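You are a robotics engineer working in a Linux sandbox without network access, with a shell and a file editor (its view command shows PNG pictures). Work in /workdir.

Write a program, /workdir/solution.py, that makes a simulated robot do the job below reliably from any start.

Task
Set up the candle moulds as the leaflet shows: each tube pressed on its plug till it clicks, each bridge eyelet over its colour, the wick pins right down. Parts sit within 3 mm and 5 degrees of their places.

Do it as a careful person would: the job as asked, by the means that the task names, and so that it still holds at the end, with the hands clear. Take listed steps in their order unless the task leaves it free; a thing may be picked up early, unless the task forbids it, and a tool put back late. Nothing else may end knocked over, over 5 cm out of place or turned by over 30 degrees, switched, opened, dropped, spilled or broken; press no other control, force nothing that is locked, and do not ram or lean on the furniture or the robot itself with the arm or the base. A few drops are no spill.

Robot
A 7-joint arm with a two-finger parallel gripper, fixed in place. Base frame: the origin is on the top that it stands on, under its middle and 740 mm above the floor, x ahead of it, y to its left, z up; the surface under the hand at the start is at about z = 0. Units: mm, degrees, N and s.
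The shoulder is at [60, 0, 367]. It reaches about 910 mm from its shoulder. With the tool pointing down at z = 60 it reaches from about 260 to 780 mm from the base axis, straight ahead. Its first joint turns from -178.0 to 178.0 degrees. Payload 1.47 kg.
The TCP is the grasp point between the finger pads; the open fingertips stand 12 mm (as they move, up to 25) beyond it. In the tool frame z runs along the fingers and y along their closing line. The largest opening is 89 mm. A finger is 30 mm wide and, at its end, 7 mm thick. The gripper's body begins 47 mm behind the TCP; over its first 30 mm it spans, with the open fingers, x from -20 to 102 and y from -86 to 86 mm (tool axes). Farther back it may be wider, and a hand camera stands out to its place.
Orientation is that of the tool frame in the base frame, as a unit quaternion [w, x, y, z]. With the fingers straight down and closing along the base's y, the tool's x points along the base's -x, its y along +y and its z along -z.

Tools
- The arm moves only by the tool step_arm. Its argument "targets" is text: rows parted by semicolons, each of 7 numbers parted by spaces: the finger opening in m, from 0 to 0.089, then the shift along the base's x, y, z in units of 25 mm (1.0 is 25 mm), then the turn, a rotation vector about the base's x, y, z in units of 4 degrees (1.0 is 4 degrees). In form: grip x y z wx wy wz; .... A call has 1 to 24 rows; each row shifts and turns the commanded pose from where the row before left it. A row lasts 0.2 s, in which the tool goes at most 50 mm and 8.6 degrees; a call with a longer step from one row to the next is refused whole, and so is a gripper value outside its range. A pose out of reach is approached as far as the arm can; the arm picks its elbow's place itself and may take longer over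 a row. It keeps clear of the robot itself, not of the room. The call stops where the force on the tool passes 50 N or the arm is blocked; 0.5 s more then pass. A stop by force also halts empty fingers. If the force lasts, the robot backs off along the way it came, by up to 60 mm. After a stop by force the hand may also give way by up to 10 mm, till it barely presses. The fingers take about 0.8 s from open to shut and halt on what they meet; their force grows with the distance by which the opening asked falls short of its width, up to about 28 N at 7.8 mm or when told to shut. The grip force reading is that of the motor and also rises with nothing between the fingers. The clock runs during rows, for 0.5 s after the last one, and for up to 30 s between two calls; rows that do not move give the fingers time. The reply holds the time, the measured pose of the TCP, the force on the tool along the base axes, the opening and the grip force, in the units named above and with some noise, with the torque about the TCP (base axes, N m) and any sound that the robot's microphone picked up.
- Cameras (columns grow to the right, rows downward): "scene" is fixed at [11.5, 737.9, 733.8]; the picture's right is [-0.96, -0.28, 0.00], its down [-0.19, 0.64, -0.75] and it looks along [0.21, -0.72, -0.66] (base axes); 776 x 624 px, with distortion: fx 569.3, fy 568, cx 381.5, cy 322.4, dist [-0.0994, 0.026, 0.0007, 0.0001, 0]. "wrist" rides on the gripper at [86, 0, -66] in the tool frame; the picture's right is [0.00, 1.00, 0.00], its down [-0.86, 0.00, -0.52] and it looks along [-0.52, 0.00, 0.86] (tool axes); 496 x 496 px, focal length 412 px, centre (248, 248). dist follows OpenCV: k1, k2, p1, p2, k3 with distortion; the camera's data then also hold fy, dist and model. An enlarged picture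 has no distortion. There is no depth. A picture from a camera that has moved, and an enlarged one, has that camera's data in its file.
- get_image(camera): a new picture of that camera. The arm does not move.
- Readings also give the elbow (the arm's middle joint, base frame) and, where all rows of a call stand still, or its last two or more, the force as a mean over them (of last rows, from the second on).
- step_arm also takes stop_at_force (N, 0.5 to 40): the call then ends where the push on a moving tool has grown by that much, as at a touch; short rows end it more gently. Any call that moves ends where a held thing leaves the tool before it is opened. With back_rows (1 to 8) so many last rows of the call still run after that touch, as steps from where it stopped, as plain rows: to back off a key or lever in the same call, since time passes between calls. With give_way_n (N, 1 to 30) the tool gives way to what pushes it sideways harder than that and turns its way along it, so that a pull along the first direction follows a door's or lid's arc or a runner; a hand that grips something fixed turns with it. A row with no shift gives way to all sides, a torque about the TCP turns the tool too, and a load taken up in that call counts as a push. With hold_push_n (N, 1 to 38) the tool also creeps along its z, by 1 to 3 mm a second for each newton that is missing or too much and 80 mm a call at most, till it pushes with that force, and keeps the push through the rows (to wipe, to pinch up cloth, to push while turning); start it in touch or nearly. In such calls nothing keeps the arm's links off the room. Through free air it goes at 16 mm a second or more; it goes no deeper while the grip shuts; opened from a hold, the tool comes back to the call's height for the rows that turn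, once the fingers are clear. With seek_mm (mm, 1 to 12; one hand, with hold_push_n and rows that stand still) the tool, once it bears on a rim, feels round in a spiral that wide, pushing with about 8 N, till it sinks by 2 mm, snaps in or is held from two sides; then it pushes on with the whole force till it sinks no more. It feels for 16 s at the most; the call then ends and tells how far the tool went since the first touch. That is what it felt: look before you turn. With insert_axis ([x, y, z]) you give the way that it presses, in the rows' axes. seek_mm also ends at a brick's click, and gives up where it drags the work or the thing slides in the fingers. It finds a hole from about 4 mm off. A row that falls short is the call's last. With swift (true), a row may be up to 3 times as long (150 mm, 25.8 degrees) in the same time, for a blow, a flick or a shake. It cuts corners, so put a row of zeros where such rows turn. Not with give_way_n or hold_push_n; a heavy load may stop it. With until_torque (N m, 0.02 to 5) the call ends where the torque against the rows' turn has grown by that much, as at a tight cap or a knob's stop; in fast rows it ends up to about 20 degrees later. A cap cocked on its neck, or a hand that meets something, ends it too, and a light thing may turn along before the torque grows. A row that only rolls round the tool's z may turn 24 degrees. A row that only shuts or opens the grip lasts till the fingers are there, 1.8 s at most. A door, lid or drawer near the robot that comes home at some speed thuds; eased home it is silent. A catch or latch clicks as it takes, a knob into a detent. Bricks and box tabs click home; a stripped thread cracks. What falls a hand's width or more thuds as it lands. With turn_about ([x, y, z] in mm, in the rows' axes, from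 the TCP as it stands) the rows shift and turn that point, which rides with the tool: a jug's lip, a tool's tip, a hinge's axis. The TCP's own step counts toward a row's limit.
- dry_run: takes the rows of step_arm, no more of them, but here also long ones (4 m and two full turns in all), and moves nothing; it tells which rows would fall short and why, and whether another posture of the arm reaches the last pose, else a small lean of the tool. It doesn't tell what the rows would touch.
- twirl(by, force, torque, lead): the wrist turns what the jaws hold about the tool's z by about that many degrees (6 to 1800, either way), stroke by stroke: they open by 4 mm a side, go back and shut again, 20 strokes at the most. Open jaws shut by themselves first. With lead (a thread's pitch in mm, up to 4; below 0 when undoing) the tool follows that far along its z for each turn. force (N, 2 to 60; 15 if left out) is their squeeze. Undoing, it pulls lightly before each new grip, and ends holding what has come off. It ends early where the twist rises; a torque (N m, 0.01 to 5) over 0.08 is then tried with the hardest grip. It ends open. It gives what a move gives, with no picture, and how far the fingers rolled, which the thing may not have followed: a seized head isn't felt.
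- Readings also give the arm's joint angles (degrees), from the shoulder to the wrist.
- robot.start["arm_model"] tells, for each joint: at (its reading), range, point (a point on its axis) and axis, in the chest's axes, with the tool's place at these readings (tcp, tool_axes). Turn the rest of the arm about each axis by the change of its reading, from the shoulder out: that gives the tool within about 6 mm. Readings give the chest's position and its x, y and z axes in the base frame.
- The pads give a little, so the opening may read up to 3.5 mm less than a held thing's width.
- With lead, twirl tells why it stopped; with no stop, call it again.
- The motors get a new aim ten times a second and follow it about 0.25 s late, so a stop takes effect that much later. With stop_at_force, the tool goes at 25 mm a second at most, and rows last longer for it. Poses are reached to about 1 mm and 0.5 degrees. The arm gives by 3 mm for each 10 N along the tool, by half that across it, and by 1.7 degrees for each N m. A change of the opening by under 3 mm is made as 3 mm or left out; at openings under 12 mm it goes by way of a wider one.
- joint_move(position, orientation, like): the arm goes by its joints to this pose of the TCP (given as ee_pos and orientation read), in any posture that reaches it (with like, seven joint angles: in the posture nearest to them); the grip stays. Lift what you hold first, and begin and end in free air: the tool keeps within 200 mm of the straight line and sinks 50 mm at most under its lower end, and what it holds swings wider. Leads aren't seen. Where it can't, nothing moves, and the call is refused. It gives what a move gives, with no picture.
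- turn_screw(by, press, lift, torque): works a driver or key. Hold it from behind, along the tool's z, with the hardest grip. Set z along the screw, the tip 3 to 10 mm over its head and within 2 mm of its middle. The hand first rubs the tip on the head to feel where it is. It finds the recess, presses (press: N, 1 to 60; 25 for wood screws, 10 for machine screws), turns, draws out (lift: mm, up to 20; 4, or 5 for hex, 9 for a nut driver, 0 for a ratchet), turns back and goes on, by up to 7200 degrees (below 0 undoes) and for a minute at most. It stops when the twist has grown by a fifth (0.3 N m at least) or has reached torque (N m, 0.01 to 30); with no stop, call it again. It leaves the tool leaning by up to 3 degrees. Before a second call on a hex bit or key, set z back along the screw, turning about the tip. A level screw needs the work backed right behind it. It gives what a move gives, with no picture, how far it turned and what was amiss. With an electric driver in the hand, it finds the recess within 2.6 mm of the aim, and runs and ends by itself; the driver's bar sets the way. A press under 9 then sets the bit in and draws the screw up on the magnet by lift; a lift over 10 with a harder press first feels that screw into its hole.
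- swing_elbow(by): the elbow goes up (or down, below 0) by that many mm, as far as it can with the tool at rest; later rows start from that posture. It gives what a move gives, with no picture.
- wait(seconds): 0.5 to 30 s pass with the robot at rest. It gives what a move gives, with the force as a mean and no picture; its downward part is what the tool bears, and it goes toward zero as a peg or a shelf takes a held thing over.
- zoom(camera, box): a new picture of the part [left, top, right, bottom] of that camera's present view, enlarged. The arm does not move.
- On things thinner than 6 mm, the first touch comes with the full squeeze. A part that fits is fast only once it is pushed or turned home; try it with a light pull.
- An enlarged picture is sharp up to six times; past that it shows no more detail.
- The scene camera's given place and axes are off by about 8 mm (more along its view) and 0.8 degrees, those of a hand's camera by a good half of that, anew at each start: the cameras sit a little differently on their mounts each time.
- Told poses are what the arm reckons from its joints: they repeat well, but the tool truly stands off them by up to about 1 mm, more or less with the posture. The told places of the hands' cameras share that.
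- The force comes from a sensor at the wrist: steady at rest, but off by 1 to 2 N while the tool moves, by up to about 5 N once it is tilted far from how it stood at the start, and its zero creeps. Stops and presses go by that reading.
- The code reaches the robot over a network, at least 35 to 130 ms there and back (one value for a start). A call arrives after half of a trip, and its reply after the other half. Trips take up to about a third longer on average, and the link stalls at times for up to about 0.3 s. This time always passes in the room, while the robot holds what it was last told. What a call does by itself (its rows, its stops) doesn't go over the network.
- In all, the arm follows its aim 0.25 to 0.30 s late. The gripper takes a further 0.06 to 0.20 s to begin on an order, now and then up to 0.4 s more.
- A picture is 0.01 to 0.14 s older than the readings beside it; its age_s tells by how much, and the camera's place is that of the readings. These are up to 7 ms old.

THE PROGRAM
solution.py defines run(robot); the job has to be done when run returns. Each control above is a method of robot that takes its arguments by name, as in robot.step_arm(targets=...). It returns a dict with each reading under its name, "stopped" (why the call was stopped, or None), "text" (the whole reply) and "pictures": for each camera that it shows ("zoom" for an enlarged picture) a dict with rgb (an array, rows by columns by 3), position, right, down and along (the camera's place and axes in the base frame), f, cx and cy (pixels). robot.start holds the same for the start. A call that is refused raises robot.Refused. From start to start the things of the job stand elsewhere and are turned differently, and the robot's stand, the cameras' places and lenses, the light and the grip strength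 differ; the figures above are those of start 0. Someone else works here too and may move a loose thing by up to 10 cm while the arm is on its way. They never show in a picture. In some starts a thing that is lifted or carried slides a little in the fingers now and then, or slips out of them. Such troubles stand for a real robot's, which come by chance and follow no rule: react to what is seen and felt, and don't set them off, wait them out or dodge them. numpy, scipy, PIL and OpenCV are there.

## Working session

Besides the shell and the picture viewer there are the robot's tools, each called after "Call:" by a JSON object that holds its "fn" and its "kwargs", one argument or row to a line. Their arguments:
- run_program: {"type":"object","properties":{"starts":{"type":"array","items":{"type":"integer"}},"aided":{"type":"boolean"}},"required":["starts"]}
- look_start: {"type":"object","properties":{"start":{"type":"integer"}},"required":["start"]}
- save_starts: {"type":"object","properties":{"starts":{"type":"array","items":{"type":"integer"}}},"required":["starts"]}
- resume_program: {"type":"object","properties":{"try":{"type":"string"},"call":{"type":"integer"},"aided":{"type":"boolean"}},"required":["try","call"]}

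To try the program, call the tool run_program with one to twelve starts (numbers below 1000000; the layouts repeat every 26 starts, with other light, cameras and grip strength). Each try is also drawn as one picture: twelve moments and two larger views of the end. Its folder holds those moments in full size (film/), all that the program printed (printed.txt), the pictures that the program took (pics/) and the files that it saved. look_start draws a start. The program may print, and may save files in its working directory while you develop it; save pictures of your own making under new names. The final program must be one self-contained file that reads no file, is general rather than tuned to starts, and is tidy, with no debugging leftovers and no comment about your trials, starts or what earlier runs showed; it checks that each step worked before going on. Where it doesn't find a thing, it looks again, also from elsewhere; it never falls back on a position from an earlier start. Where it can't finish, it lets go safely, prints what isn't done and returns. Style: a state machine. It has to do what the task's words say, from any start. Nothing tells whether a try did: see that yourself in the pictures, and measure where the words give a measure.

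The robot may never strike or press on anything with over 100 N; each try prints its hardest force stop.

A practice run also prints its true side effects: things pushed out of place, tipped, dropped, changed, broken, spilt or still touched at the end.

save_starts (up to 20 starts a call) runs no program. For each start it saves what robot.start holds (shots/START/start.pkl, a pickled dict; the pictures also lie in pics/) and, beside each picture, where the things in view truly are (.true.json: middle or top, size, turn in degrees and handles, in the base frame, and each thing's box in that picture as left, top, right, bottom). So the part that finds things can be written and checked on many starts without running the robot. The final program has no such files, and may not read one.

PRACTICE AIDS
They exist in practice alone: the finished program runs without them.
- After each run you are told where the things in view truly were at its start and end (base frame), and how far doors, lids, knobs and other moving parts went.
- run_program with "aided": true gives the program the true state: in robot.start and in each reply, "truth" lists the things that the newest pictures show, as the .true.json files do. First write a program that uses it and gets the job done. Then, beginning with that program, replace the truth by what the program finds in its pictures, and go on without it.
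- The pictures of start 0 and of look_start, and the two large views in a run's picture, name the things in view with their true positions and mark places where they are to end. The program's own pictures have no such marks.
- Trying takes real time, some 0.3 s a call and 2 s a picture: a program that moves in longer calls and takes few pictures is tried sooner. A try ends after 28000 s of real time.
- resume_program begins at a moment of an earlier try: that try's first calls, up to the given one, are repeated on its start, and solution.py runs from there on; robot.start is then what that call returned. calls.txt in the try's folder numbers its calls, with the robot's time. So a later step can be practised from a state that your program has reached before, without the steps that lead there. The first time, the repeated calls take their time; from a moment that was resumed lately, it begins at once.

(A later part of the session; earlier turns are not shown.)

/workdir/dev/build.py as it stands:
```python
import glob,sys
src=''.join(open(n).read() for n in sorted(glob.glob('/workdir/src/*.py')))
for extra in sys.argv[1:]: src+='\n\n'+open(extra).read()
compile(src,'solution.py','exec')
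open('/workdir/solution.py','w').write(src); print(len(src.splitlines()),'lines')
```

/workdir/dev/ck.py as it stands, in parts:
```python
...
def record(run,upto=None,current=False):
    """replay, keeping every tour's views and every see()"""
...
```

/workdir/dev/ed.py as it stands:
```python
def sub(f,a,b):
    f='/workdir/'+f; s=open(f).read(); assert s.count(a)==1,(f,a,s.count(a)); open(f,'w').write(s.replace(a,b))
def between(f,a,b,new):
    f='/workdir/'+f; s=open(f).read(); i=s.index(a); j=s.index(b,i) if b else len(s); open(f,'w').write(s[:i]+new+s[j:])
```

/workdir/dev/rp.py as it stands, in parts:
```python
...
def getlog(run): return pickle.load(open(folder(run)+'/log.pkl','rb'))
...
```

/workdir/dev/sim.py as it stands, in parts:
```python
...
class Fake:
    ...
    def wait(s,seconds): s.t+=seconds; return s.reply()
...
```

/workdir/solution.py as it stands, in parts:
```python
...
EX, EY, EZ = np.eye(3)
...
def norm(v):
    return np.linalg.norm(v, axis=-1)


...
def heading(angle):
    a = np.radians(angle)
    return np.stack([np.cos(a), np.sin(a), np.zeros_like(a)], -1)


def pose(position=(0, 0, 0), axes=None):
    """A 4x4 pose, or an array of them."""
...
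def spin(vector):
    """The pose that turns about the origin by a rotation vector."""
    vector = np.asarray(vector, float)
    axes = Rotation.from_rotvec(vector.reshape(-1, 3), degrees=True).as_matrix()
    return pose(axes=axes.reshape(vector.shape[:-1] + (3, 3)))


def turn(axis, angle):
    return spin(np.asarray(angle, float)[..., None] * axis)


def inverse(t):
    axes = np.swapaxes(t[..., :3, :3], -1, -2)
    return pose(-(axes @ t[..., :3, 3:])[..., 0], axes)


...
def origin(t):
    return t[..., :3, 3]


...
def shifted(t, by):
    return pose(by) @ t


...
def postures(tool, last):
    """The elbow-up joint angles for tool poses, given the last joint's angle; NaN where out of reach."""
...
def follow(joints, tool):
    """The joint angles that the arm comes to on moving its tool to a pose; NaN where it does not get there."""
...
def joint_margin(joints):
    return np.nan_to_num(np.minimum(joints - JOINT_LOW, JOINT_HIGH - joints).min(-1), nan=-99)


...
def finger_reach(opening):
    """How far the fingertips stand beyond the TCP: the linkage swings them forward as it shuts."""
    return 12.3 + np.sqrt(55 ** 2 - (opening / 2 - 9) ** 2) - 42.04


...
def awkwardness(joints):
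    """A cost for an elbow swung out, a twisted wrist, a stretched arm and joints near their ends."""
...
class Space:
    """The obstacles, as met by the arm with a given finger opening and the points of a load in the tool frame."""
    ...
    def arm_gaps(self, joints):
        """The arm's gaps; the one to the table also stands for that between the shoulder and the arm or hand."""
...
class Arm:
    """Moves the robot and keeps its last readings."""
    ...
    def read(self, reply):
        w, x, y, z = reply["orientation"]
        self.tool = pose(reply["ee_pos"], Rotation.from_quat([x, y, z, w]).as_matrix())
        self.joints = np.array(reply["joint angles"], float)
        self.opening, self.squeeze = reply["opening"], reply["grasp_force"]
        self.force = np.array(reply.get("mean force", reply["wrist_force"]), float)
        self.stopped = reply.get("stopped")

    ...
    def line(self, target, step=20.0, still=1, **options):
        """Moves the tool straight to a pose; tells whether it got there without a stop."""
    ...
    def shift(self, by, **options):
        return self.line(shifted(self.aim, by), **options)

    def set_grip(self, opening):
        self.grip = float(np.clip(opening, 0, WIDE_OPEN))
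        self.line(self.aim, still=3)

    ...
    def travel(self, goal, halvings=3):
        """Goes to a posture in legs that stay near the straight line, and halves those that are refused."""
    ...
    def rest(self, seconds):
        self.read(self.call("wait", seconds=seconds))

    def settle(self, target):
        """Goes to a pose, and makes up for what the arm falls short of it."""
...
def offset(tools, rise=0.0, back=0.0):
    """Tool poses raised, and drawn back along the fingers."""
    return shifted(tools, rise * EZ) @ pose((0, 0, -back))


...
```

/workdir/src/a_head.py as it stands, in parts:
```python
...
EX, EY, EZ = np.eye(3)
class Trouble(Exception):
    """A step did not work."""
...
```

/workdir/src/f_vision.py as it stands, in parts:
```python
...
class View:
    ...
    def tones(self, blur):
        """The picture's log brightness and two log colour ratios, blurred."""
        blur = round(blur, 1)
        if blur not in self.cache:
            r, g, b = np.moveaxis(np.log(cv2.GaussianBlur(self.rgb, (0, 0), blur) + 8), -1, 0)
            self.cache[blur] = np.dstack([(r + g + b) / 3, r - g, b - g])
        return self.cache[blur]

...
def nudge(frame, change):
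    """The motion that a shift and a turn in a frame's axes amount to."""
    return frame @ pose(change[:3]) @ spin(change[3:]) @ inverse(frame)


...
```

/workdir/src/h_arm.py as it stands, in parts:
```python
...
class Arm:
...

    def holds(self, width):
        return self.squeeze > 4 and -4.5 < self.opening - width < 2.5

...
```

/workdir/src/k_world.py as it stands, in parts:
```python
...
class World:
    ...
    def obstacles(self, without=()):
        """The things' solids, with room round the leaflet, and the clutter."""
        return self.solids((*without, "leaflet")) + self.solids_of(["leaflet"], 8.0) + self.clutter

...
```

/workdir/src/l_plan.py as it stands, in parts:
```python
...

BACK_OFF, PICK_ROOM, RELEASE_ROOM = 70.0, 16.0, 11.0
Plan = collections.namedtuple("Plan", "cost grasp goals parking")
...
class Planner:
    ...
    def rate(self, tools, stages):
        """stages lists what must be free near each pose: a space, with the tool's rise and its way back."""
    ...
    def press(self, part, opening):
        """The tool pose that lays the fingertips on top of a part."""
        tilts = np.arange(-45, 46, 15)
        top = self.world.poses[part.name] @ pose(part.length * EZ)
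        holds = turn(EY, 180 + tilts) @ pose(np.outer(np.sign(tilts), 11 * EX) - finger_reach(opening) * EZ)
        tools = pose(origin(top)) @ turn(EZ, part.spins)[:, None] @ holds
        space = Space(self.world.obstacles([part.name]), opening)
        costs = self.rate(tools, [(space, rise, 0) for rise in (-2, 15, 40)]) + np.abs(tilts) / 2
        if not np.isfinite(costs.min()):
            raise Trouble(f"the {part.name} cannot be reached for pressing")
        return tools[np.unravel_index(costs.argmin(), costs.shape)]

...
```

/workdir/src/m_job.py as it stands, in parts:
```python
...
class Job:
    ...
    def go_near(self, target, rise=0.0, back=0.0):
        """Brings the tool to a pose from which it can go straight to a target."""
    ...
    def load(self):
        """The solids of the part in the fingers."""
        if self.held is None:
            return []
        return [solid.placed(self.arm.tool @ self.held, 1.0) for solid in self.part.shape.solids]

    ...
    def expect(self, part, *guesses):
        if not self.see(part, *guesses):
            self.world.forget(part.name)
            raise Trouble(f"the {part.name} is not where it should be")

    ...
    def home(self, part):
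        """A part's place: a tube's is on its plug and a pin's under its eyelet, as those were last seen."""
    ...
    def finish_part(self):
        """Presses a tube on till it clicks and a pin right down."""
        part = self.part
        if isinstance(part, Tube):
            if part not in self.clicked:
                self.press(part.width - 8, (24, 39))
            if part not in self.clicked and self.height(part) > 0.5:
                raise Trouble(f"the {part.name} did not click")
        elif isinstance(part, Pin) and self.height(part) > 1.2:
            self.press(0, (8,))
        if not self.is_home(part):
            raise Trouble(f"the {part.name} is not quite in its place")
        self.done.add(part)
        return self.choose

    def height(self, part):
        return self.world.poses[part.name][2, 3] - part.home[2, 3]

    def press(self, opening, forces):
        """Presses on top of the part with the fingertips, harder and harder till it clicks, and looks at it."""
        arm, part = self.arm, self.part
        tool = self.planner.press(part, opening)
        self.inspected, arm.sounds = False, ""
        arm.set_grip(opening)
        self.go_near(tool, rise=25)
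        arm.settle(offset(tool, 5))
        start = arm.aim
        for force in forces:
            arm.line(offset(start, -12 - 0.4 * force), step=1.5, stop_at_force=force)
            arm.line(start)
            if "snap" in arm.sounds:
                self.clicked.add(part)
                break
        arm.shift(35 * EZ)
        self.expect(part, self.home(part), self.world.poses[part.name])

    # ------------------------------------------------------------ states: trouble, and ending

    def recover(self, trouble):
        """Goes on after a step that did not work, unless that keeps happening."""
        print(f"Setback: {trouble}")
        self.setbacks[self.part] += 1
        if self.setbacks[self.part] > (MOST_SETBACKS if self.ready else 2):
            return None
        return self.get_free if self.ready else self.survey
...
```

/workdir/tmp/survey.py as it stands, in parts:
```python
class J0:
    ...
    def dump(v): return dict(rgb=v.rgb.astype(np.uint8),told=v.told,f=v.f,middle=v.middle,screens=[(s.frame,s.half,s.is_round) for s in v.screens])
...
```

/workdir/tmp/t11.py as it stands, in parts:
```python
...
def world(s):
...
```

```bash
cd /workdir; python - <<'E'
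import sys,glob; sys.path.insert(0,'/workdir/dev')
from rp import *
rows=[]
for f in sorted(glob.glob('runs/*/log.pkl')):
    try: L=pickle.load(open(f,'rb'))
    except Exception as e: continue
    if not isinstance(L,list): continue
    for i,e in enumerate(L):
        if len(e)==3 and isinstance(e[2],dict) and 'joint angles' in e[2]: rows.append((e[2]['joint angles'],f[5:-8],i,e[0],e[2]['ee_pos']))
rows.sort(key=lambda r:-r[0][3]); seen={}
for r in rows[:400]:
    if seen.setdefault(r[1],0)<2: print(r); seen[r[1]]+=1
print([j['range'] for j in getlog('029_start2')[0][2]['arm_model']['joints']] if 'joints' in getlog('029_start2')[0][2]['arm_model'] else getlog('029_start2')[0][2]['arm_model'].keys())
L=getlog('029_start1')
for i in list(range(272,283))+list(range(318,339)):
    n,k,r=L[i]
    if 'ee_pos' in r: print(i,n,r.get('ee_pos'),r.get('joint angles'),np.round(k.get('like',[]),0))
E
```

```text
([-6.6, -33.5, 13.3, 180.7, -33.7, 24.3, 45.6], '022_start14', 212, 'step_arm', [308.8, -24.4, 165.1])
([24.5, -15.5, -6.3, 180.0, -6.3, 14.9, -66.4], '026_start5', 520, 'step_arm', [262.1, 76.6, 107.3])
([5.6, -15.0, -7.0, 179.9, -6.5, 14.6, -55.5], '026_start5', 466, 'step_arm', [276.9, 5.3, 106.7])
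([7.9, -50.2, 8.7, 179.8, -22.3, 44.1, 39.6], '022_start14', 214, 'step_arm', [297.4, -8.0, 210.9])
([-32.0, -14.0, -9.6, 179.7, -9.7, 13.9, 74.5], '029_start16', 299, 'step_arm', [231.2, -133.5, 104.8])
([-25.2, -26.9, -20.6, 179.2, -20.6, 27.2, -55.6], '029_start16', 500, 'step_arm', [231.4, -133.9, 134.5])
([-4.4, -14.4, -6.8, 178.5, -4.7, 15.8, 23.4], '029_start1', 233, 'step_arm', [279.9, -34.1, 108.7])
([-4.4, -14.4, -6.8, 178.5, -4.7, 15.8, 23.4], '029_start1', 234, 'wait', [279.8, -34.1, 108.6])
([-25.4, -22.7, -6.3, 178.2, -4.9, 23.3, -7.6], '026_start3', 478, 'step_arm', [259.4, -112.3, 132.5])
([-25.4, -22.7, -6.3, 178.2, -4.9, 23.4, -7.6], '026_start3', 479, 'step_arm', [259.3, -112.3, 132.5])
([19.3, -6.1, 5.4, 177.3, 0.6, 8.1, -77.0], '029_start2', 171, 'step_arm', [269.0, 92.7, 91.1])
([21.1, -12.2, 4.1, 177.3, 3.2, 14.6, -78.6], '029_start2', 179, 'step_arm', [269.9, 93.5, 107.1])
([-13.4, -2.9, -1.4, 173.5, 2.8, 9.4, 26.8], '020_start5', 114, 'step_arm', [297.4, -64.0, 90.2])
([-43.6, -25.5, -4.2, 173.4, 45.8, 85.0, -129.3], '020_start5', 85, 'joint_move', [242.7, 60.8, 239.6])
dict_keys(['at', 'range', 'point', 'axis', 'slides', 'tcp', 'tool_axes'])
272 joint_move [411.0, -185.8, 161.8] [0.0, -0.5, -22.9, 156.7, 44.0, 5.6, -36.4] [  6.  -0. -29. 157.  45.   6. -37.]
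273 joint_move [375.6, -99.4, 157.1] [42.3, -11.1, -45.1, 165.8, 79.1, -9.8, -51.7] [ 47. -11. -50. 164.  86. -10. -58.]
274 joint_move [201.5, -8.1, 109.3] [88.3, -23.0, -70.1, 172.6, 124.6, -26.2, -77.1] [ 88. -22. -71. 172. 127. -26. -80.]
275 wait [201.2, -8.1, 110.2] [88.6, -23.7, -71.0, 172.3, 124.8, -27.1, -77.9] []
276 step_arm [201.2, -8.1, 110.2] [88.6, -23.7, -71.0, 172.3, 124.8, -27.1, -77.9] []
277 step_arm [201.1, -8.1, 109.3] [89.1, -23.4, -71.4, 172.3, 124.5, -26.7, -78.0] []
278 step_arm [201.2, -8.1, 110.0] [88.7, -23.7, -71.0, 172.3, 124.8, -27.1, -77.9] []
279 step_arm [201.1, -8.1, 110.0] [88.7, -23.7, -71.0, 172.3, 124.8, -27.0, -77.9] []
318 joint_move [380.8, -111.7, 199.1] [-30.5, 1.8, -6.5, 140.4, 34.5, 62.8, 73.2] [-23.   2. -14. 140.  35.  63.  73.]
319 joint_move [464.2, -61.5, 209.6] [14.5, -6.2, -33.9, 150.4, 65.3, 33.3, 11.7] [ 14.  -6. -34. 150.  65.  33.  12.]
320 joint_move [410.9, -25.7, 166.9] [49.0, -13.3, -50.6, 160.4, 96.6, 4.5, -50.6] [ 52. -14. -54. 160.  96.   4. -50.]
321 joint_move [209.4, -8.8, 109.8] [89.8, -23.1, -73.9, 170.6, 125.4, -26.5, -110.8] [  90.  -22.  -74.  170.  127.  -26. -112.]
322 wait [209.6, -8.8, 109.7] [89.7, -23.0, -73.7, 170.7, 125.3, -26.4, -110.7] []
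323 step_arm [209.6, -8.8, 109.7] [89.7, -23.0, -73.7, 170.7, 125.3, -26.4, -110.7] []
324 step_arm [209.6, -8.8, 109.7] [89.7, -22.9, -73.8, 170.7, 125.3, -26.4, -110.7] []
328 step_arm [209.8, -7.7, 109.5] [92.2, -22.2, -75.1, 170.2, 125.9, -26.5, -110.2] []
329 step_arm [209.8, -7.6, 109.5] [92.1, -22.2, -75.1, 170.2, 125.9, -26.4, -110.2] []
330 step_arm [208.3, -8.1, 109.4] [91.5, -22.2, -74.5, 170.5, 125.8, -26.4, -110.1] []
331 step_arm [209.7, -7.7, 110.5] [91.7, -22.5, -74.7, 170.2, 126.0, -26.8, -110.3] []
332 step_arm [209.7, -8.6, 43.8] [174.5, -17.9, -175.2, 160.3, 170.6, -2.6, -171.3] []
333 step_arm [209.6, -8.6, 43.9] [174.5, -17.9, -175.2, 160.3, 170.6, -2.7, -171.3] []
334 step_arm [209.6, -8.6, 43.9] [174.5, -17.9, -175.2, 160.3, 170.6, -2.7, -171.3] []
335 step_arm [209.5, -8.2, 41.7] [175.1, -18.6, -175.7, 160.2, 170.6, -2.1, -171.2] []
336 step_arm [209.5, -8.2, 41.7] [175.1, -18.6, -175.7, 160.2, 170.6, -2.1, -171.2] []
337 step_arm [209.5, -8.2, 41.6] [175.1, -18.6, -175.7, 160.2, 170.6, -2.1, -171.2] []
338 step_arm [209.6, -8.4, 86.4] [136.3, -7.6, -131.7, 163.8, 158.2, -12.3, -154.0] []
```

```bash
cd /workdir; cat > tmp/p0.py <<'E'
import sys; sys.path.insert(0,'/workdir/dev')
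from ck import *
G,job,R=record('029_start2',452)
import pickle
pickle.dump({k:v for k,v in job.world.poses.items()},open('tmp/poses2.pkl','wb'))
for n in ('red tube','yellow tube','teal tube','stand'): print(n,job.world.poses[n][:3,3],job.world.poses[n][:3,2])
L=R.log
for i in (305,358,451,462): print(L[i][2].get('ee_pos'),L[i][2].get('orientation'),L[i][2].get('joint angles'))
E
time python tmp/p0.py; grep -c . runs/029_start2/calls.txt; sed -n '450,453p' runs/029_start2/calls.txt | cut -c1-100; grep -c refused runs/029_start2/trace.txt
```

```text
Setback: the teal tube is not where it should be
red tube [291.83 153.01  34.41] [-0.  0.  1.]
yellow tube [270.33  93.05  34.63] [-0.  0.  1.]
teal tube [245.98  23.51  36.08] [-0.  0.  1.]
stand [268.02  87.21   0.  ] [0. 0. 1.]
[291.4, 152.2, 135.8] [0.001, 1.0, -0.003, -0.001] [30.5, -11.7, 3.3, 167.8, 1.6, 24.0, 32.7]
[269.7, 93.5, 136.1] [0.001, 0.991, 0.134, 0.002] [22.4, -23.0, 2.4, 177.2, 1.9, 25.7, 7.6]
None None None
[241.2, 23.7, 136.6] [0.0, 0.992, 0.003, -0.13] [12.4, -21.8, -7.7, 173.1, -2.3, 43.3, 7.0]
1289
450 731.4 s step_arm
451 731.8 s zoom
452 733.7 s step_arm
453 735.2 s joint_move
0
real	1m13.158s
user	1m34.609s
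sys	0m1.607s
```

```bash
cd /workdir; cat > tmp/edit1.py <<'E'
exec(open('/workdir/dev/ed.py').read())
sub('src/f_vision.py','''    return frame @ pose(change[:3]) @ spin(change[3:]) @ inverse(frame)
''','''    shift, rotation = change.reshape(2, 3) @ frame[:3, :3].T
    return pose(origin(frame) + shift) @ spin(rotation) @ pose(-origin(frame))
''')
sub('src/f_vision.py','''        blur = round(blur, 1)
''','''        blur = 0.8 * 1.4 ** round(np.log(blur / 0.8) / np.log(1.4))
''')
E
python tmp/edit1.py; cat > tmp/probe.py <<'E'
def run(robot):
    arm=Arm(robot); out=[]
    def grip(o):
        if abs(arm.grip-o)<6: arm.set_grip(o+10)
        arm.set_grip(o)
    def trial(top,R,o,tilt,yaw,off,depths=(0,3,6,9,12)):
        tool=pose(top)@turn(EZ,yaw)@turn(EY,180+tilt)@pose((off,0,-finger_reach(o)))
        arm.line(offset(tool,20)); grip(o)
        try: arm.settle(offset(tool,4))
        except Trouble as e: out.append(f'R{R} o{o} t{tilt} {e}'); return
        start=arm.aim; arm.rest(0.5); f0=arm.force; p0=origin(arm.tool); s=f'R{R} o{o}({arm.opening}) t{tilt} off{off}:'
        for d in depths:
            arm.line(offset(start,-4-d),step=1,still=3)
            f=arm.force-f0; p=origin(arm.tool)-origin(tool)
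            s+=f' |{p[0]:.1f},{p[1]:.1f},{p[2]:.1f} F{f[0]:.0f},{f[1]:.0f},{f[2]:.0f} o{arm.opening:.1f}'
            if arm.stopped or f[2]>30: break
        arm.line(offset(tool,20)); out.append(s+' '+arm.sounds); arm.sounds=''
    arm.shift(25*EZ)
    Y=np.array([270.33,93.05,104.5]); Rr=np.array([291.83,153.01,104.5])
    def go(q): arm.travel(np.array(q,float)); arm.rest(1)
    arm.line(shifted(arm.aim,(40,60,0)))
    for o in (35,32,29,26,22,18): trial(Y,20,o,0,180+15,0)
    for o in (27,24,20,16,12,0): trial(Rr,16,o,0,180,0)
    for o,off in ((35,-11),(32,-11),(29,-11),(26,-11),(29,-6),(26,-6),(22,-3),(32,-14)): trial(Y,20,o,-15,180+15,off)
    open('probe.txt','w').write('\n'.join(out)+'\n')
E
python dev/build.py tmp/probe.py; python - <<'E'
exec(open('/workdir/solution.py').read())
np.set_printoptions(precision=3,suppress=True)
for t,off in ((-15,-11),(15,11)):
    T=pose((246,23.5,106))@turn(EZ,180)@turn(EY,180+t)@pose((off,0,-finger_reach(40))); print(T[:3],Rotation.from_matrix(T[:3,:3]).as_quat())
E
```

```text
2150 lines
[[  0.966  -0.     -0.259 241.625]
 [ -0.     -1.      0.     23.5  ]
 [ -0.259   0.     -0.966 132.173]] [ 0.991 -0.    -0.131 -0.   ]
[[  0.966  -0.      0.259 250.375]
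 [ -0.     -1.     -0.     23.5  ]
 [  0.259   0.     -0.966 132.173]] [ 0.991 -0.     0.131  0.   ]
```

```bash
cd /workdir; grep -n "def nudge" -A5 solution.py; tail -32 solution.py | head -8; ls runs | tail -3
```

```text
590:def nudge(frame, change):
591-    """The motion that a shift and a turn in a frame's axes amount to."""
592-    shift, rotation = change.reshape(2, 3) @ frame[:3, :3].T
593-    return pose(origin(frame) + shift) @ spin(rotation) @ pose(-origin(frame))
594-
595-
            print(f"Not seen in place at the last look: {', '.join(doubted)}.")


def run(robot):
    Job(robot).run()


def run(robot):
029_start23
029_start25
029_start7
```

Call:
{"fn": "resume_program", "kwargs": {
  "try": "029_start2",
  "call": 451,
  "aided": true
}}

```text
start 2: the program ran to its end; ended at 1138 s after 264 calls; force stops 0; side effects: none; picture: runs/030_start2/film.png
truly, at the start (base frame, mm): candle mould stand middle [268.0, 87.0, 62.0], turned -109.0 degrees; red mould plug middle [145.0, 335.0, 19.0], turned -144.0 degrees; wick pin middle [225.0, -151.0, 63.0], turned -90.0 degrees; yellow mould plug middle [224.0, 313.0, 19.0], turned 74.0 degrees; wick pin middle [225.0, -211.0, 63.0], turned -90.0 degrees; teal mould plug middle [313.0, 311.0, 19.0], turned -87.0 degrees; wick pin middle [225.0, -271.0, 63.0], turned -90.0 degrees; slim mould tube middle [159.0, 393.0, 43.0], turned -87.0 degrees; middle mould tube middle [234.0, 397.0, 43.0], turned -87.0 degrees; stout mould tube middle [309.0, 401.0, 43.0], turned -87.0 degrees; leaflet middle [493.0, 142.0, 133.0], turned -90.0 degrees; tube board middle [241.0, 352.0, 4.0], turned -87.0 degrees
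truly, at the end (base frame, mm): candle mould stand middle [268.0, 87.0, 62.0], turned -109.0 degrees; red mould plug middle [291.0, 154.0, 31.0], turned 166.0 degrees; wick pin middle [225.0, -151.0, 63.0], turned -90.0 degrees; yellow mould plug middle [267.0, 114.0, 46.0], turned 18.0 degrees; wick pin middle [225.0, -211.0, 63.0], turned -90.0 degrees; teal mould plug middle [246.0, 24.0, 31.0], turned 88.0 degrees; wick pin middle [225.0, -271.0, 63.0], turned -90.0 degrees; pin bridge middle [155.0, -210.0, 21.0], turned -90.0 degrees; slim mould tube middle [291.0, 154.0, 69.0], turned 120.0 degrees; middle mould tube middle [254.0, 150.0, 45.0], turned 24.0 degrees; stout mould tube middle [245.0, 24.0, 70.0], turned -168.0 degrees; leaflet middle [493.0, 142.0, 133.0], turned -90.0 degrees; tube board middle [241.0, 352.0, 4.0], turned -87.0 degrees; pin board middle [190.0, -210.0, 27.0], turned -90.0 degrees
```

```bash
cd /workdir; cat runs/030_start2/probe.txt
```

```text
R20 o35(34.7) t0 off0: |-0.2,-0.1,0.2 F-0,-0,0 o34.7 |1.0,0.2,-0.3 F-2,-1,6 o35.4 |1.8,-0.0,-0.4 F-3,-1,14 o35.7 |2.5,0.0,-1.5 F-4,-4,22 o38.4 |3.3,0.2,-0.4 F-6,-5,31 o33.3 
R20 o32(31.6) t0 off0: |0.3,0.0,-0.3 F0,-0,0 o31.6 |1.1,0.2,-0.6 F-1,-1,6 o31.6 |2.1,0.2,-0.4 F-3,-2,15 o32.3 |2.2,1.7,-0.4 F-5,-3,23 o23.5 |2.6,1.7,-1.3 F-7,-2,30 o29.6 
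R20 o29(28.9) t0 off0: |0.8,0.2,0.1 F0,0,0 o28.9 |1.0,0.5,-0.5 F-1,-1,6 o28.9 |1.8,0.4,-0.7 F-3,-1,15 o29.2 |2.2,0.5,-1.1 F-5,-4,24 o29.2 |2.9,0.8,-0.9 F-7,-5,32 o28.6 
R20 o26(25.5) t0 off0: |-0.2,-0.0,-0.2 F-0,-0,0 o25.5 |0.5,0.4,-0.5 F-2,-1,9 o25.5 |1.4,0.4,-0.7 F-5,-2,18 o25.8 |1.5,0.4,-0.8 F-6,-2,24 o26.5 |2.1,0.8,-0.8 F-8,-5,35 o23.5 
R20 o22(21.8) t0 off0: |-0.4,0.4,-0.4 F-0,0,0 o21.8 |0.1,0.8,-0.4 F-2,-1,6 o21.8 |0.4,1.0,-0.6 F-4,-1,15 o22.1 |1.2,1.2,-1.0 F-7,-3,25 o22.4 |1.5,0.8,-1.1 F-8,-5,33 o20.1 
R20 o18(17.7) t0 off0: |0.3,-0.0,-0.2 F0,-0,0 o17.7 |0.9,0.4,-0.4 F-2,-1,8 o17.7 |1.4,0.5,-0.5 F-3,-1,15 o17.7 |1.9,0.5,-1.0 F-6,-2,24 o18.0 |2.2,1.0,-1.1 F-9,-4,34 o18.7 
R16 o27(26.9) t0 off0: |-0.1,0.4,0.7 F-0,-0,-0 o26.9 |1.0,0.4,-0.4 F-1,-1,5 o26.9 |1.8,0.9,-0.7 F-2,-2,13 o27.2 |2.8,1.2,-0.9 F-3,-3,21 o27.9 |3.3,1.5,-1.4 F-5,-4,29 o31.6 
R16 o24(23.5) t0 off0: |-0.2,-0.1,0.5 F-0,0,0 o23.5 |0.7,0.4,-0.3 F-1,-1,5 o23.5 |1.4,0.8,-0.5 F-2,-2,13 o24.1 |2.4,1.0,-0.6 F-4,-3,22 o24.8 |2.7,0.7,-0.5 F-5,-5,30 o21.8 
R16 o20(20.4) t0 off0: |-0.2,0.2,-0.1 F-0,-0,-0 o20.4 |0.5,0.5,-0.4 F-1,-1,5 o20.4 |1.3,0.5,-0.6 F-3,-2,14 o20.4 |1.9,0.7,-1.0 F-4,-4,23 o20.4 |2.3,0.8,-1.6 F-5,-6,30 o25.2 
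R16 o16(16.0) t0 off0: |-0.1,-0.5,-0.2 F0,0,0 o16.0 |0.7,-0.0,-0.5 F-1,-1,8 o16.0 |0.9,0.4,-0.8 F-2,-2,14 o16.3 |1.4,0.8,-0.9 F-4,-3,22 o16.7 |2.1,0.1,-1.3 F-5,-6,32 o19.7 
R16 o12(12.2) t0 off0: |0.4,-0.1,-0.4 F-0,-0,2 o12.2 |1.0,0.1,-0.6 F-2,-1,9 o12.2 |1.4,0.4,-0.8 F-3,-2,17 o12.2 |2.0,1.0,-0.7 F-5,-4,25 o12.9 |2.0,0.1,-1.2 F-6,-6,34 o12.2 
R16 o0(0.0) t0 off0: |0.2,0.4,-0.2 F0,0,0 o0.0 |0.6,1.0,-0.6 F-0,-0,5 o0.0 |1.9,1.5,-0.7 F-2,-1,14 o0.0 |3.7,2.3,-1.0 F-2,-1,19 o0.0 |5.6,2.7,-1.9 F-1,-2,26 o0.0 
R20 o35(34.7) t-15 off-11: |-0.0,0.9,0.7 F0,0,1 o34.7 |0.9,0.8,0.1 F-1,-0,8 o35.4 |-0.4,1.0,-5.2 F-1,-0,12 o29.9 |-0.8,0.6,-8.0 F-1,0,4 o35.7 |0.3,1.4,-9.7 F-1,1,8 o36.7 
R20 o32(32.3) t-15 off-11: |-0.1,-0.5,0.3 F-0,-0,3 o32.3 |0.3,-0.1,0.2 F-1,-1,9 o32.3 |1.9,1.1,-0.8 F-2,-1,17 o30.3 |2.2,0.7,-1.2 F-4,-1,23 o31.6 |1.4,0.1,-6.5 F-2,-1,18 o31.6 
R20 o29(29.2) t-15 off-11: |1.4,0.5,2.9 F-1,-1,8 o29.6 |3.9,1.6,0.8 F2,-0,9 o29.6 |5.8,2.0,-0.8 F3,1,12 o31.3 |6.3,2.5,-1.1 F1,3,19 o27.2 |7.0,3.9,-1.8 F-1,2,27 o27.5 
R20 o26(25.8) t-15 off-11: |0.2,-0.1,0.4 F-0,-0,2 o26.5 |0.5,-0.3,-0.2 F-1,-0,8 o26.5 |1.7,-0.2,-0.8 F-3,-1,17 o26.5 |1.1,-0.4,-6.0 F-2,0,12 o26.5 |1.8,0.4,-7.8 F-2,0,15 o22.1 
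R20 o29(29.2) t-15 off-6: |0.6,-0.2,1.4 F-0,0,5 o29.2 |1.7,0.4,1.5 F-1,-2,12 o29.2 |3.3,-0.6,0.8 F-0,-4,20 o27.5 |2.2,-0.6,-2.9 F-0,-0,-0 o39.4 
R20 o26(25.5) t-15 off-6: |0.9,0.3,1.7 F-0,-0,5 o25.5 |2.6,0.9,1.2 F-2,0,14 o25.8 |3.4,1.5,0.8 F-2,-0,19 o26.5 |3.7,2.7,-2.9 F-2,4,24 o29.9 |1.7,0.6,-11.6 F0,2,10 o22.8 
R20 o22(21.8) t-15 off-3: |-0.2,-0.2,0.4 F-0,-0,0 o21.8 |0.3,-0.1,-2.9 F-0,0,0 o21.8 |-0.0,0.0,-5.1 F-0,0,0 o21.8 |0.1,-0.2,-8.8 F-0,-0,-0 o21.8 |0.1,-0.1,-11.3 F-0,0,0 o21.8 
R20 o32(31.6) t-15 off-14: |0.2,-0.3,0.2 F0,0,-0 o31.6 |0.2,-0.0,-2.4 F0,0,0 o31.6 |0.6,-0.0,-5.7 F0,0,0 o31.6 |0.3,-0.2,-9.2 F0,0,-0 o31.6 |0.6,-0.2,-11.6 F-0,0,0 o31.6 
```

```bash
cd /workdir
python dev/build.py; cat > tmp/t20.py <<'E'
import glob,json,pickle
exec(open('/workdir/solution.py').read())
np.set_printoptions(precision=0,suppress=True,linewidth=170)
sp=Space([],40)
for p,t in (((246,23.5,106),0),((246,23.5,106),-4),((246,23.5,106),-8)):
    T=pose(p)@turn(EZ,180)@turn(EY,180+t)@pose((0,0,-finger_reach(40)))
    T=T@turn(EZ,180) if 0 else T
    last=np.arange(-180,180,12.); q=postures(T[None],last); q2=postures(offset(T,15)[None],last)
    print(p,t)
    for a,b in zip(q,q2):
        if np.isfinite(a).all() and joint_margin(a)>-10 and (t==0 or abs(a[4])<60): print(a,round(float(awkwardness(a)),1),round(sp.arm_gaps(a[None]).min()),round(np.abs(a-b).max()),round(np.abs(follow(a,offset(T,15))-a).max(),1))
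rs={}
for f in glob.glob('shots/*/pics/*scene*.true.json')+glob.glob('shots/*/*scene*.true.json'):
    d=json.load(open(f)); d=d if isinstance(d,list) else d.get('things',d)
    for t in d:
        if t['name']=='candle mould stand':
            c=np.array(t.get('centre',t.get('middle'))); rs[int(f.split('/')[1])%26]=min(norm((c+x*heading(np.array(t['yaw'])))[:2]-[60,0]) for x in (-70,-6,66))
print(sorted((round(v),k) for k,v in rs.items()))
E
python tmp/t20.py
```

```text
2123 lines
(246, 23.5, 106) 0
[  84.    2.  -79.  156. -174.  -24. -180.] inf 60 122 26.7
[ -64.    2.   73.  156.  176.  -24. -168.] inf 2 105 22.3
[ -76.    5.   89.  156.  167.  -24. -156.] 19.0 -6 152 24.4
[ 102.   -9.  -86.  157.  158.  -25. -144.] 15.9 60 16 15.9
[ 102.  -14.  -83.  158.  148.  -27. -132.] 14.4 60 11 10.8
[ 103.  -19.  -81.  160.  139.  -29. -120.] 14.5 60 8 7.7
[ 104.  -27.  -80.  162.  128.  -34. -108.] inf 57 5 5.7
[106. -38. -80. 165. 117. -43. -96.] inf 43 7 4.5
[110. -62. -83. 167. 103. -65. -84.] inf 39 8 4.1
[-37. -64.  75. 179.  74.  64. -36.] inf -85 9 5.5
[-22. -42.  52. 182.  54.  41. -24.] inf -34 9 7.2
[ -8. -36.  31. 184.  34.  33. -12.] inf -26 8 7.4
[  2. -35.  11. 185.  13.  30.   0.] inf -23 7 7.2
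[ 11. -35.  -8. 185.  -9.  29.  12.] inf -14 7 7.1
[ 20. -36. -27. 184. -30.  32.  24.] inf -2 8 7.3
[ 33. -40. -48. 182. -50.  39.  36.] inf 0 8 7.3
[ 48. -57. -70. 180. -70.  57.  48.] inf 7 9 5.3
[-96. -73.  85. 168. -99. -74.  96.] inf -25 7 4.1
[ -93.  -41.   80.  165. -115.  -46.  108.] inf -8 7 4.4
[ -90.  -28.   79.  163. -126.  -35.  120.] inf -6 6 5.4
[ -89.  -21.   80.  161. -137.  -30.  132.] 14.8 -6 7 7.2
[ -88.  -15.   82.  159. -146.  -27.  144.] 14.4 -6 10 10.1
[ -88.  -10.   86.  157. -156.  -25.  156.] 15.6 -6 15 14.8
[  91.    6.  -90.  156. -165.  -24.  168.] 19.1 60 155 22.4
(246, 23.5, 106) -4
[-28. -38.  53. 178.  49.  43. -24.] inf -20 7 6.4
[-13. -32.  32. 180.  31.  35. -12.] inf -16 7 6.4
[  1. -30.  11. 181.  11.  32.   0.] inf -9 6 6.2
[ 13. -30. -10. 181.  -9.  32.  12.] inf 4 6 6.2
[ 26. -32. -32. 180. -29.  35.  24.] inf 17 6 6.4
[ 41. -38. -53. 179. -48.  42.  36.] inf 19 7 6.5
(246, 23.5, 106) -8
[-35. -35.  56. 175.  46.  45. -24.] inf -10 6 5.9
[-18. -28.  34. 177.  28.  38. -12.] 4.6 0 6 5.8
[ -1. -25.  10. 178.  10.  35.   0.] 2.8 8 5 5.5
[ 16. -25. -14. 178.  -9.  35.  12.] 3.0 22 5 5.5
[ 33. -28. -37. 177. -28.  38.  24.] 5.2 36 6 5.8
[ 48. -36. -58. 175. -45.  45.  36.] inf 38 6 5.9
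[(182, 8), (188, 2), (206, 24), (209, 23), (213, 5), (216, 18), (217, 14), (218, 16), (224, 6), (229, 20), (234, 9), (235, 12), (237, 0), (242, 7), (245, 15), (247, 19), (250, 10), (258, 22), (275, 11), (296, 17), (302, 25), (323, 1), (357, 3), (399, 21), (400, 13), (405, 4)]
```

```bash
cd /workdir; cat > tmp/edit2.py <<'E'
exec(open('/workdir/dev/ed.py').read())
sub('src/h_arm.py','''    def holds(self, width):''','''    def press(self, force, lowest):
        """Pushes down harder and harder, keeping the push upright, till a snap, a force or a height; then eases off."""
        self.rest(0.5)
        start, place, unloaded, drift = self.aim, origin(self.tool), self.force, 0 * EX
        for _ in range(24):
            self.shift(drift - 2 * EZ, still=3)
            push = self.force - unloaded
            if self.stopped or "snap" in self.sounds or push[2] > force or self.tool[2, 3] < lowest:
                break
            drift = (0.5 * (place - origin(self.tool)) + 0.3 * push).clip(-1.5, 1.5) * [1, 1, 0]
        self.line(start, step=5)

    def holds(self, width):''')
between('src/l_plan.py','''        tilts = np.arange(-45, 46, 15)
''','''        if not np.isfinite(costs.min()):
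            raise Trouble(f"the {part.name} cannot be reached for pressing")''','''        tilts = np.outer([-1, 1], [0, 2, 4, 6, 8, 10, 13, 20, 30, 45]).ravel()
        top = self.world.poses[part.name] @ pose(part.length * EZ)
        holds = turn(EY, 180 + tilts) @ pose(np.outer((0.6 * tilts).clip(-11, 11), EX) - finger_reach(opening) * EZ)
        tools = pose(origin(top)) @ turn(EZ, part.spins)[:, None] @ holds
        space = Space(self.world.obstacles([part.name]), opening)
        costs = self.rate(tools, [(space, rise, 0) for rise in (-2, PRESS_HOVER)]) + np.abs(tilts)
''')
sub('src/l_plan.py','BACK_OFF, PICK_ROOM, RELEASE_ROOM = 70.0, 16.0, 11.0','BACK_OFF, PICK_ROOM, RELEASE_ROOM, PRESS_HOVER = 70.0, 16.0, 11.0, 14.0')
between('src/m_job.py','    def press(self, opening, forces):','    # ------------------------------------------------------------ states: trouble','''    def press(self, opening, force):
        """Presses on top of the part with the fingertips, up to a force, and looks at it."""
        arm, part = self.arm, self.part
        tool = self.planner.press(part, opening)
        self.inspected = False
        arm.set_grip(opening)
        self.go_near(tool, rise=PRESS_HOVER)
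        arm.settle(offset(tool, 4))
        arm.press(force, tool[2, 3] - self.height(part) - 4)
        arm.shift(30 * EZ)
        self.expect(part, self.home(part), self.world.poses[part.name])

''')
sub('src/m_job.py','''            if part not in self.clicked:
                self.press(part.width - 8, (24, 39))
            if part not in self.clicked and self.height(part) > 0.5:
                raise Trouble(f"the {part.name} did not click")
''','''            if "snap" not in self.arm.sounds:
                self.press(part.width - 13, 38)
            if "snap" not in self.arm.sounds and self.height(part) > 0.5:
                raise Trouble(f"the {part.name} did not click")
''')
sub('src/m_job.py','self.press(0, (8,))','self.press(0, 5)')
E
python tmp/edit2.py; grep -n "clicked\|sounds" src/*.py
cat > tmp/probe.py <<'E'
def run(robot):
    arm=Arm(robot); out=[]
    shift=arm.shift
    def logged(*a,**k):
        r=shift(*a,**k)
        if k.get('still')==3:
            f=arm.force-S['f0']; p=origin(arm.tool)-S['p']; out[-1]+=f' |{p[0]:.1f},{p[1]:.1f},{p[2]:.1f} F{f[0]:.0f},{f[1]:.0f},{f[2]:.0f} o{arm.opening:.0f}'
        return r
    arm.shift=logged; S={}
    def grip(o):
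        if abs(arm.grip-o)<6: arm.set_grip(o+10)
        arm.set_grip(o)
    def trial(top,R,o,tilt,yaw,off):
        tool=pose(top)@turn(EZ,yaw)@turn(EY,180+tilt)@pose((off,0,-finger_reach(o)))
        arm.line(offset(tool,12)); grip(o)
        try: arm.settle(offset(tool,4))
        except Trouble as e: out.append(f'R{R} o{o} t{tilt} {e}'); return
        arm.rest(0.5); S['f0']=arm.force; S['p']=origin(tool); out.append(f'R{R} o{o} t{tilt} off{off} q4={arm.joints[3]}:')
        arm.press(38,tool[2,3]-5)
        arm.line(offset(tool,12)); r=robot.wait(seconds=0.5); out[-1]+=' '+arm.sounds+str([(t['centre'],t['tilt']) for t in r['truth'] if 'mould tube' in t['name']]); arm.sounds=''
    arm.shift(10*EZ)
    Y=np.array([270.33,93.05,104.5]); Rr=np.array([291.83,153.01,104.5]); T=np.array([245.98,23.51,106.08])
    trial(T,24,35,-8,180,-4.8)
    T[2]=104.5
    trial(T,24,35,-10,180,-6)
    trial(Y,20,27,0,195,0)
    trial(Rr,16,19,0,180,0)
    trial(Rr,16,19,-4,180,-2.4)
    trial(Y,20,27,-4,195,-2.4)
    trial(Y,20,27,-8,195,-4.8)
    trial(Rr,16,19,-8,180,-4.8)
    trial(T,24,35,-13,180,-7.8)
    open('probe.txt','w').write('\n'.join(out)+'\n')
E
python dev/build.py tmp/probe.py
```

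```text
src/h_arm.py:16:        self.sounds = ""
src/h_arm.py:33:        self.sounds += str(reply.get("heard", ""))
src/h_arm.py:117:            if self.stopped or "snap" in self.sounds or push[2] > force or self.tool[2, 3] < lowest:
src/m_job.py:20:        self.done, self.clicked, self.set_aside, self.doubted = set(), set(), set(), set()
src/m_job.py:373:        self.clicked.discard(part)
src/m_job.py:374:        self.inspected, self.fumbles, arm.sounds = False, 0, ""
src/m_job.py:455:            if "snap" not in self.arm.sounds:
src/m_job.py:457:            if "snap" not in self.arm.sounds and self.height(part) > 0.5:
2164 lines
```

Call:
{"fn": "resume_program", "kwargs": {
  "try": "029_start2",
  "call": 451,
  "aided": true
}}

```text
start 2: the program ran to its end; ended at 986 s after 183 calls; force stops 0; side effects: none; picture: runs/031_start2/film.png
truly, at the start (base frame, mm): candle mould stand middle [268.0, 87.0, 62.0], turned -109.0 degrees; red mould plug middle [145.0, 335.0, 19.0], turned -144.0 degrees; wick pin middle [225.0, -151.0, 63.0], turned -90.0 degrees; yellow mould plug middle [224.0, 313.0, 19.0], turned 74.0 degrees; wick pin middle [225.0, -211.0, 63.0], turned -90.0 degrees; teal mould plug middle [313.0, 311.0, 19.0], turned -87.0 degrees; wick pin middle [225.0, -271.0, 63.0], turned -90.0 degrees; slim mould tube middle [159.0, 393.0, 43.0], turned -87.0 degrees; middle mould tube middle [234.0, 397.0, 43.0], turned -87.0 degrees; stout mould tube middle [309.0, 401.0, 43.0], turned -87.0 degrees; leaflet middle [493.0, 142.0, 133.0], turned -90.0 degrees; tube board middle [241.0, 352.0, 4.0], turned -87.0 degrees
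truly, at the end (base frame, mm): candle mould stand middle [268.0, 87.0, 62.0], turned -109.0 degrees; red mould plug middle [291.0, 153.0, 31.0], turned 168.0 degrees; wick pin middle [225.0, -151.0, 63.0], turned -90.0 degrees; yellow mould plug middle [270.0, 93.0, 31.0], turned 76.0 degrees; wick pin middle [225.0, -211.0, 63.0], turned -90.0 degrees; teal mould plug middle [247.0, 24.0, 31.0], turned 86.0 degrees; wick pin middle [225.0, -271.0, 63.0], turned -90.0 degrees; pin bridge middle [155.0, -210.0, 21.0], turned -90.0 degrees; slim mould tube middle [291.0, 153.0, 69.0], turned 124.0 degrees; middle mould tube middle [270.0, 93.0, 69.0], turned -68.0 degrees; stout mould tube middle [352.0, 113.0, 24.0], turned -14.0 degrees; pin board middle [190.0, -210.0, 27.0], turned -90.0 degrees; leaflet middle [493.0, 142.0, 133.0], turned -90.0 degrees; tube board middle [241.0, 352.0, 4.0], turned -87.0 degrees
```

```bash
cd /workdir; cat runs/031_start2/probe.txt
```

```text
R24 o35 t-8 off-4.8 q4=178.3: |0.2,-0.6,2.2 F-0,-0,-0 o35 |0.2,-0.6,0.7 F0,-0,1 o35 |0.8,-0.5,0.4 F-0,0,5 o35 |1.2,-0.4,-0.0 F-0,-0,10 o35 |1.6,-0.5,-0.3 F-0,0,13 o36 |0.1,-0.7,-3.2 F1,-3,16 o36 |-1.8,-1.4,-6.2 F-1,2,12 o31 [([291.0, 153.0, 69.0], 0), ([270.0, 93.0, 69.0], 0), ([248.0, 23.0, 86.0], 2)]
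R24 o35 t-10 off-6 q4=176.7: |-0.2,-0.8,2.8 F0,-0,0 o35 |0.3,-0.9,0.3 F0,-0,-0 o35 |0.2,-0.9,-1.8 F-0,-0,0 o35 |-0.1,-0.0,-3.7 F-0,0,0 o35 |-0.6,-1.2,-5.8 F-0,-0,-0 o35 [([291.0, 153.0, 69.0], 0), ([270.0, 93.0, 69.0], 0), ([352.0, 113.0, 24.0], 90)]
R20 o27 t0 off0 q4=177.3: |-0.2,0.8,2.4 F0,0,0 o27 |0.3,-0.3,0.4 F-0,0,0 o27 |0.6,0.2,-0.4 F-1,-0,4 o27 |0.9,0.2,-0.5 F-1,-0,8 o27 |1.2,-0.0,-0.4 F-2,-1,14 o27 |1.2,0.0,-0.6 F-3,-1,19 o28 |1.4,-1.0,-0.8 F-2,-3,24 o23 |1.0,-0.5,-0.9 F-2,-4,27 o24 |0.9,-1.0,-1.1 F-2,-3,34 o24 |1.1,-1.0,-1.1 F-3,-2,37 o24 |0.9,-0.8,-1.1 F-3,-2,42 o24 [([291.0, 153.0, 69.0], 0), ([269.0, 93.0, 69.0], 0), ([352.0, 113.0, 24.0], 90)]
R16 o19 t0 off0 q4=167.8: |0.1,-0.0,1.8 F0,-0,0 o18 |0.2,-0.0,-0.3 F0,-0,0 o18 |0.9,0.4,-0.6 F-1,-0,5 o18 |1.2,0.6,-0.7 F-2,-1,10 o18 |0.9,0.6,-0.8 F-2,-1,15 o18 |0.8,0.6,-0.9 F-2,-2,20 o19 |0.7,0.4,-1.0 F-2,-1,24 o19 |0.7,-0.0,-1.1 F-2,-1,27 o19 |0.1,0.3,-1.2 F-2,-2,31 o20 |0.5,-0.2,-1.0 F-3,-3,38 o14 |0.1,-0.9,-1.7 F-2,-4,41 o18 [([291.0, 154.0, 69.0], 0), ([269.0, 93.0, 69.0], 0), ([352.0, 113.0, 24.0], 90)]
R16 o19 t-4 off-2.4 q4=164.8: |-0.1,1.0,2.2 F0,0,0 o19 |0.7,-0.1,0.0 F-0,0,1 o19 |1.1,-0.0,-0.3 F-0,-0,5 o19 |2.0,0.2,-0.3 F-1,-1,10 o19 |1.7,0.6,-0.5 F-0,-2,14 o20 |1.6,0.1,-0.6 F-1,-1,17 o20 |2.0,-0.1,-0.7 F-1,-1,21 o20 |1.0,-1.1,-2.7 F-1,-3,25 o29 |1.8,-0.7,-1.0 F-1,-4,31 o16 |2.3,-1.4,-1.1 F-2,-3,36 o17 |1.5,-1.4,-1.3 F-2,-4,40 o17 [([291.0, 154.0, 69.0], 0), ([269.0, 93.0, 69.0], 0), ([352.0, 113.0, 24.0], 90)]
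R20 o27 t-4 off-2.4 q4=173.8: |-0.4,0.1,2.0 F-0,0,-0 o26 |-0.3,0.5,0.1 F-0,0,2 o27 |-0.1,0.5,-0.1 F-0,0,5 o27 |1.1,0.8,0.0 F-1,-0,10 o27 |0.9,1.3,-0.2 F-1,-1,15 o27 |1.1,0.8,-0.4 F-2,-1,20 o28 |0.7,1.1,-0.6 F-1,-1,22 o28 |0.1,0.2,-1.3 F0,-3,26 o30 |1.6,0.2,-1.0 F-2,-2,34 o26 |1.3,0.3,-1.2 F-1,-3,37 o26 |0.9,-0.1,-1.5 F-1,-2,42 o26 [([291.0, 154.0, 69.0], 0), ([269.0, 93.0, 69.0], 0), ([352.0, 113.0, 24.0], 90)]
R20 o27 t-8 off-4.8 q4=170.5: |-0.1,-0.2,2.7 F0,0,0 o27 |0.2,0.1,1.1 F0,0,1 o27 |0.5,-0.0,0.7 F-0,-0,5 o27 |1.5,-0.1,0.3 F-1,-0,10 o28 |1.9,0.4,0.1 F-1,-1,15 o28 |1.3,-1.0,-0.9 F0,-3,19 o29 |1.2,-1.7,-3.2 F3,-5,19 o26 |-1.1,-2.3,-9.0 F2,-1,6 o26 [([291.0, 154.0, 69.0], 0), ([270.0, 93.0, 69.0], 0), ([352.0, 113.0, 24.0], 90)]
R16 o19 t-8 off-4.8 q4=162.2: |-0.4,-0.0,1.9 F0,0,-0 o18 |-0.2,-0.0,0.6 F0,-0,2 o18 |0.7,0.2,0.3 F-0,-1,7 o18 |0.9,0.1,0.1 F-0,-1,9 o18 |1.6,-0.0,0.1 F-1,-1,14 o18 |1.3,0.4,-0.2 F-0,-1,19 o19 |1.7,0.1,-0.2 F-0,-1,23 o19 |0.7,0.2,-0.3 F-0,-1,28 o20 |1.6,-0.0,-0.5 F-0,-2,33 o20 |0.0,-2.4,-2.2 F-0,-6,37 o17 |-3.0,-1.9,-7.7 F-1,-1,30 o24 [([291.0, 153.0, 69.0], 0), ([270.0, 93.0, 69.0], 0), ([352.0, 113.0, 24.0], 90)]
R24 o35 t-13 off-7.8 q4=173.8: |0.3,-0.9,2.1 F0,0,0 o35 |0.2,-0.8,0.1 F0,-0,0 o35 |0.3,-0.7,-1.7 F0,-0,-0 o35 |1.1,-0.2,-3.7 F0,0,-0 o35 |0.4,-0.6,-5.9 F0,-0,0 o35 [([291.0, 153.0, 69.0], 0), ([270.0, 93.0, 69.0], 0), ([352.0, 113.0, 24.0], 90)]
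```

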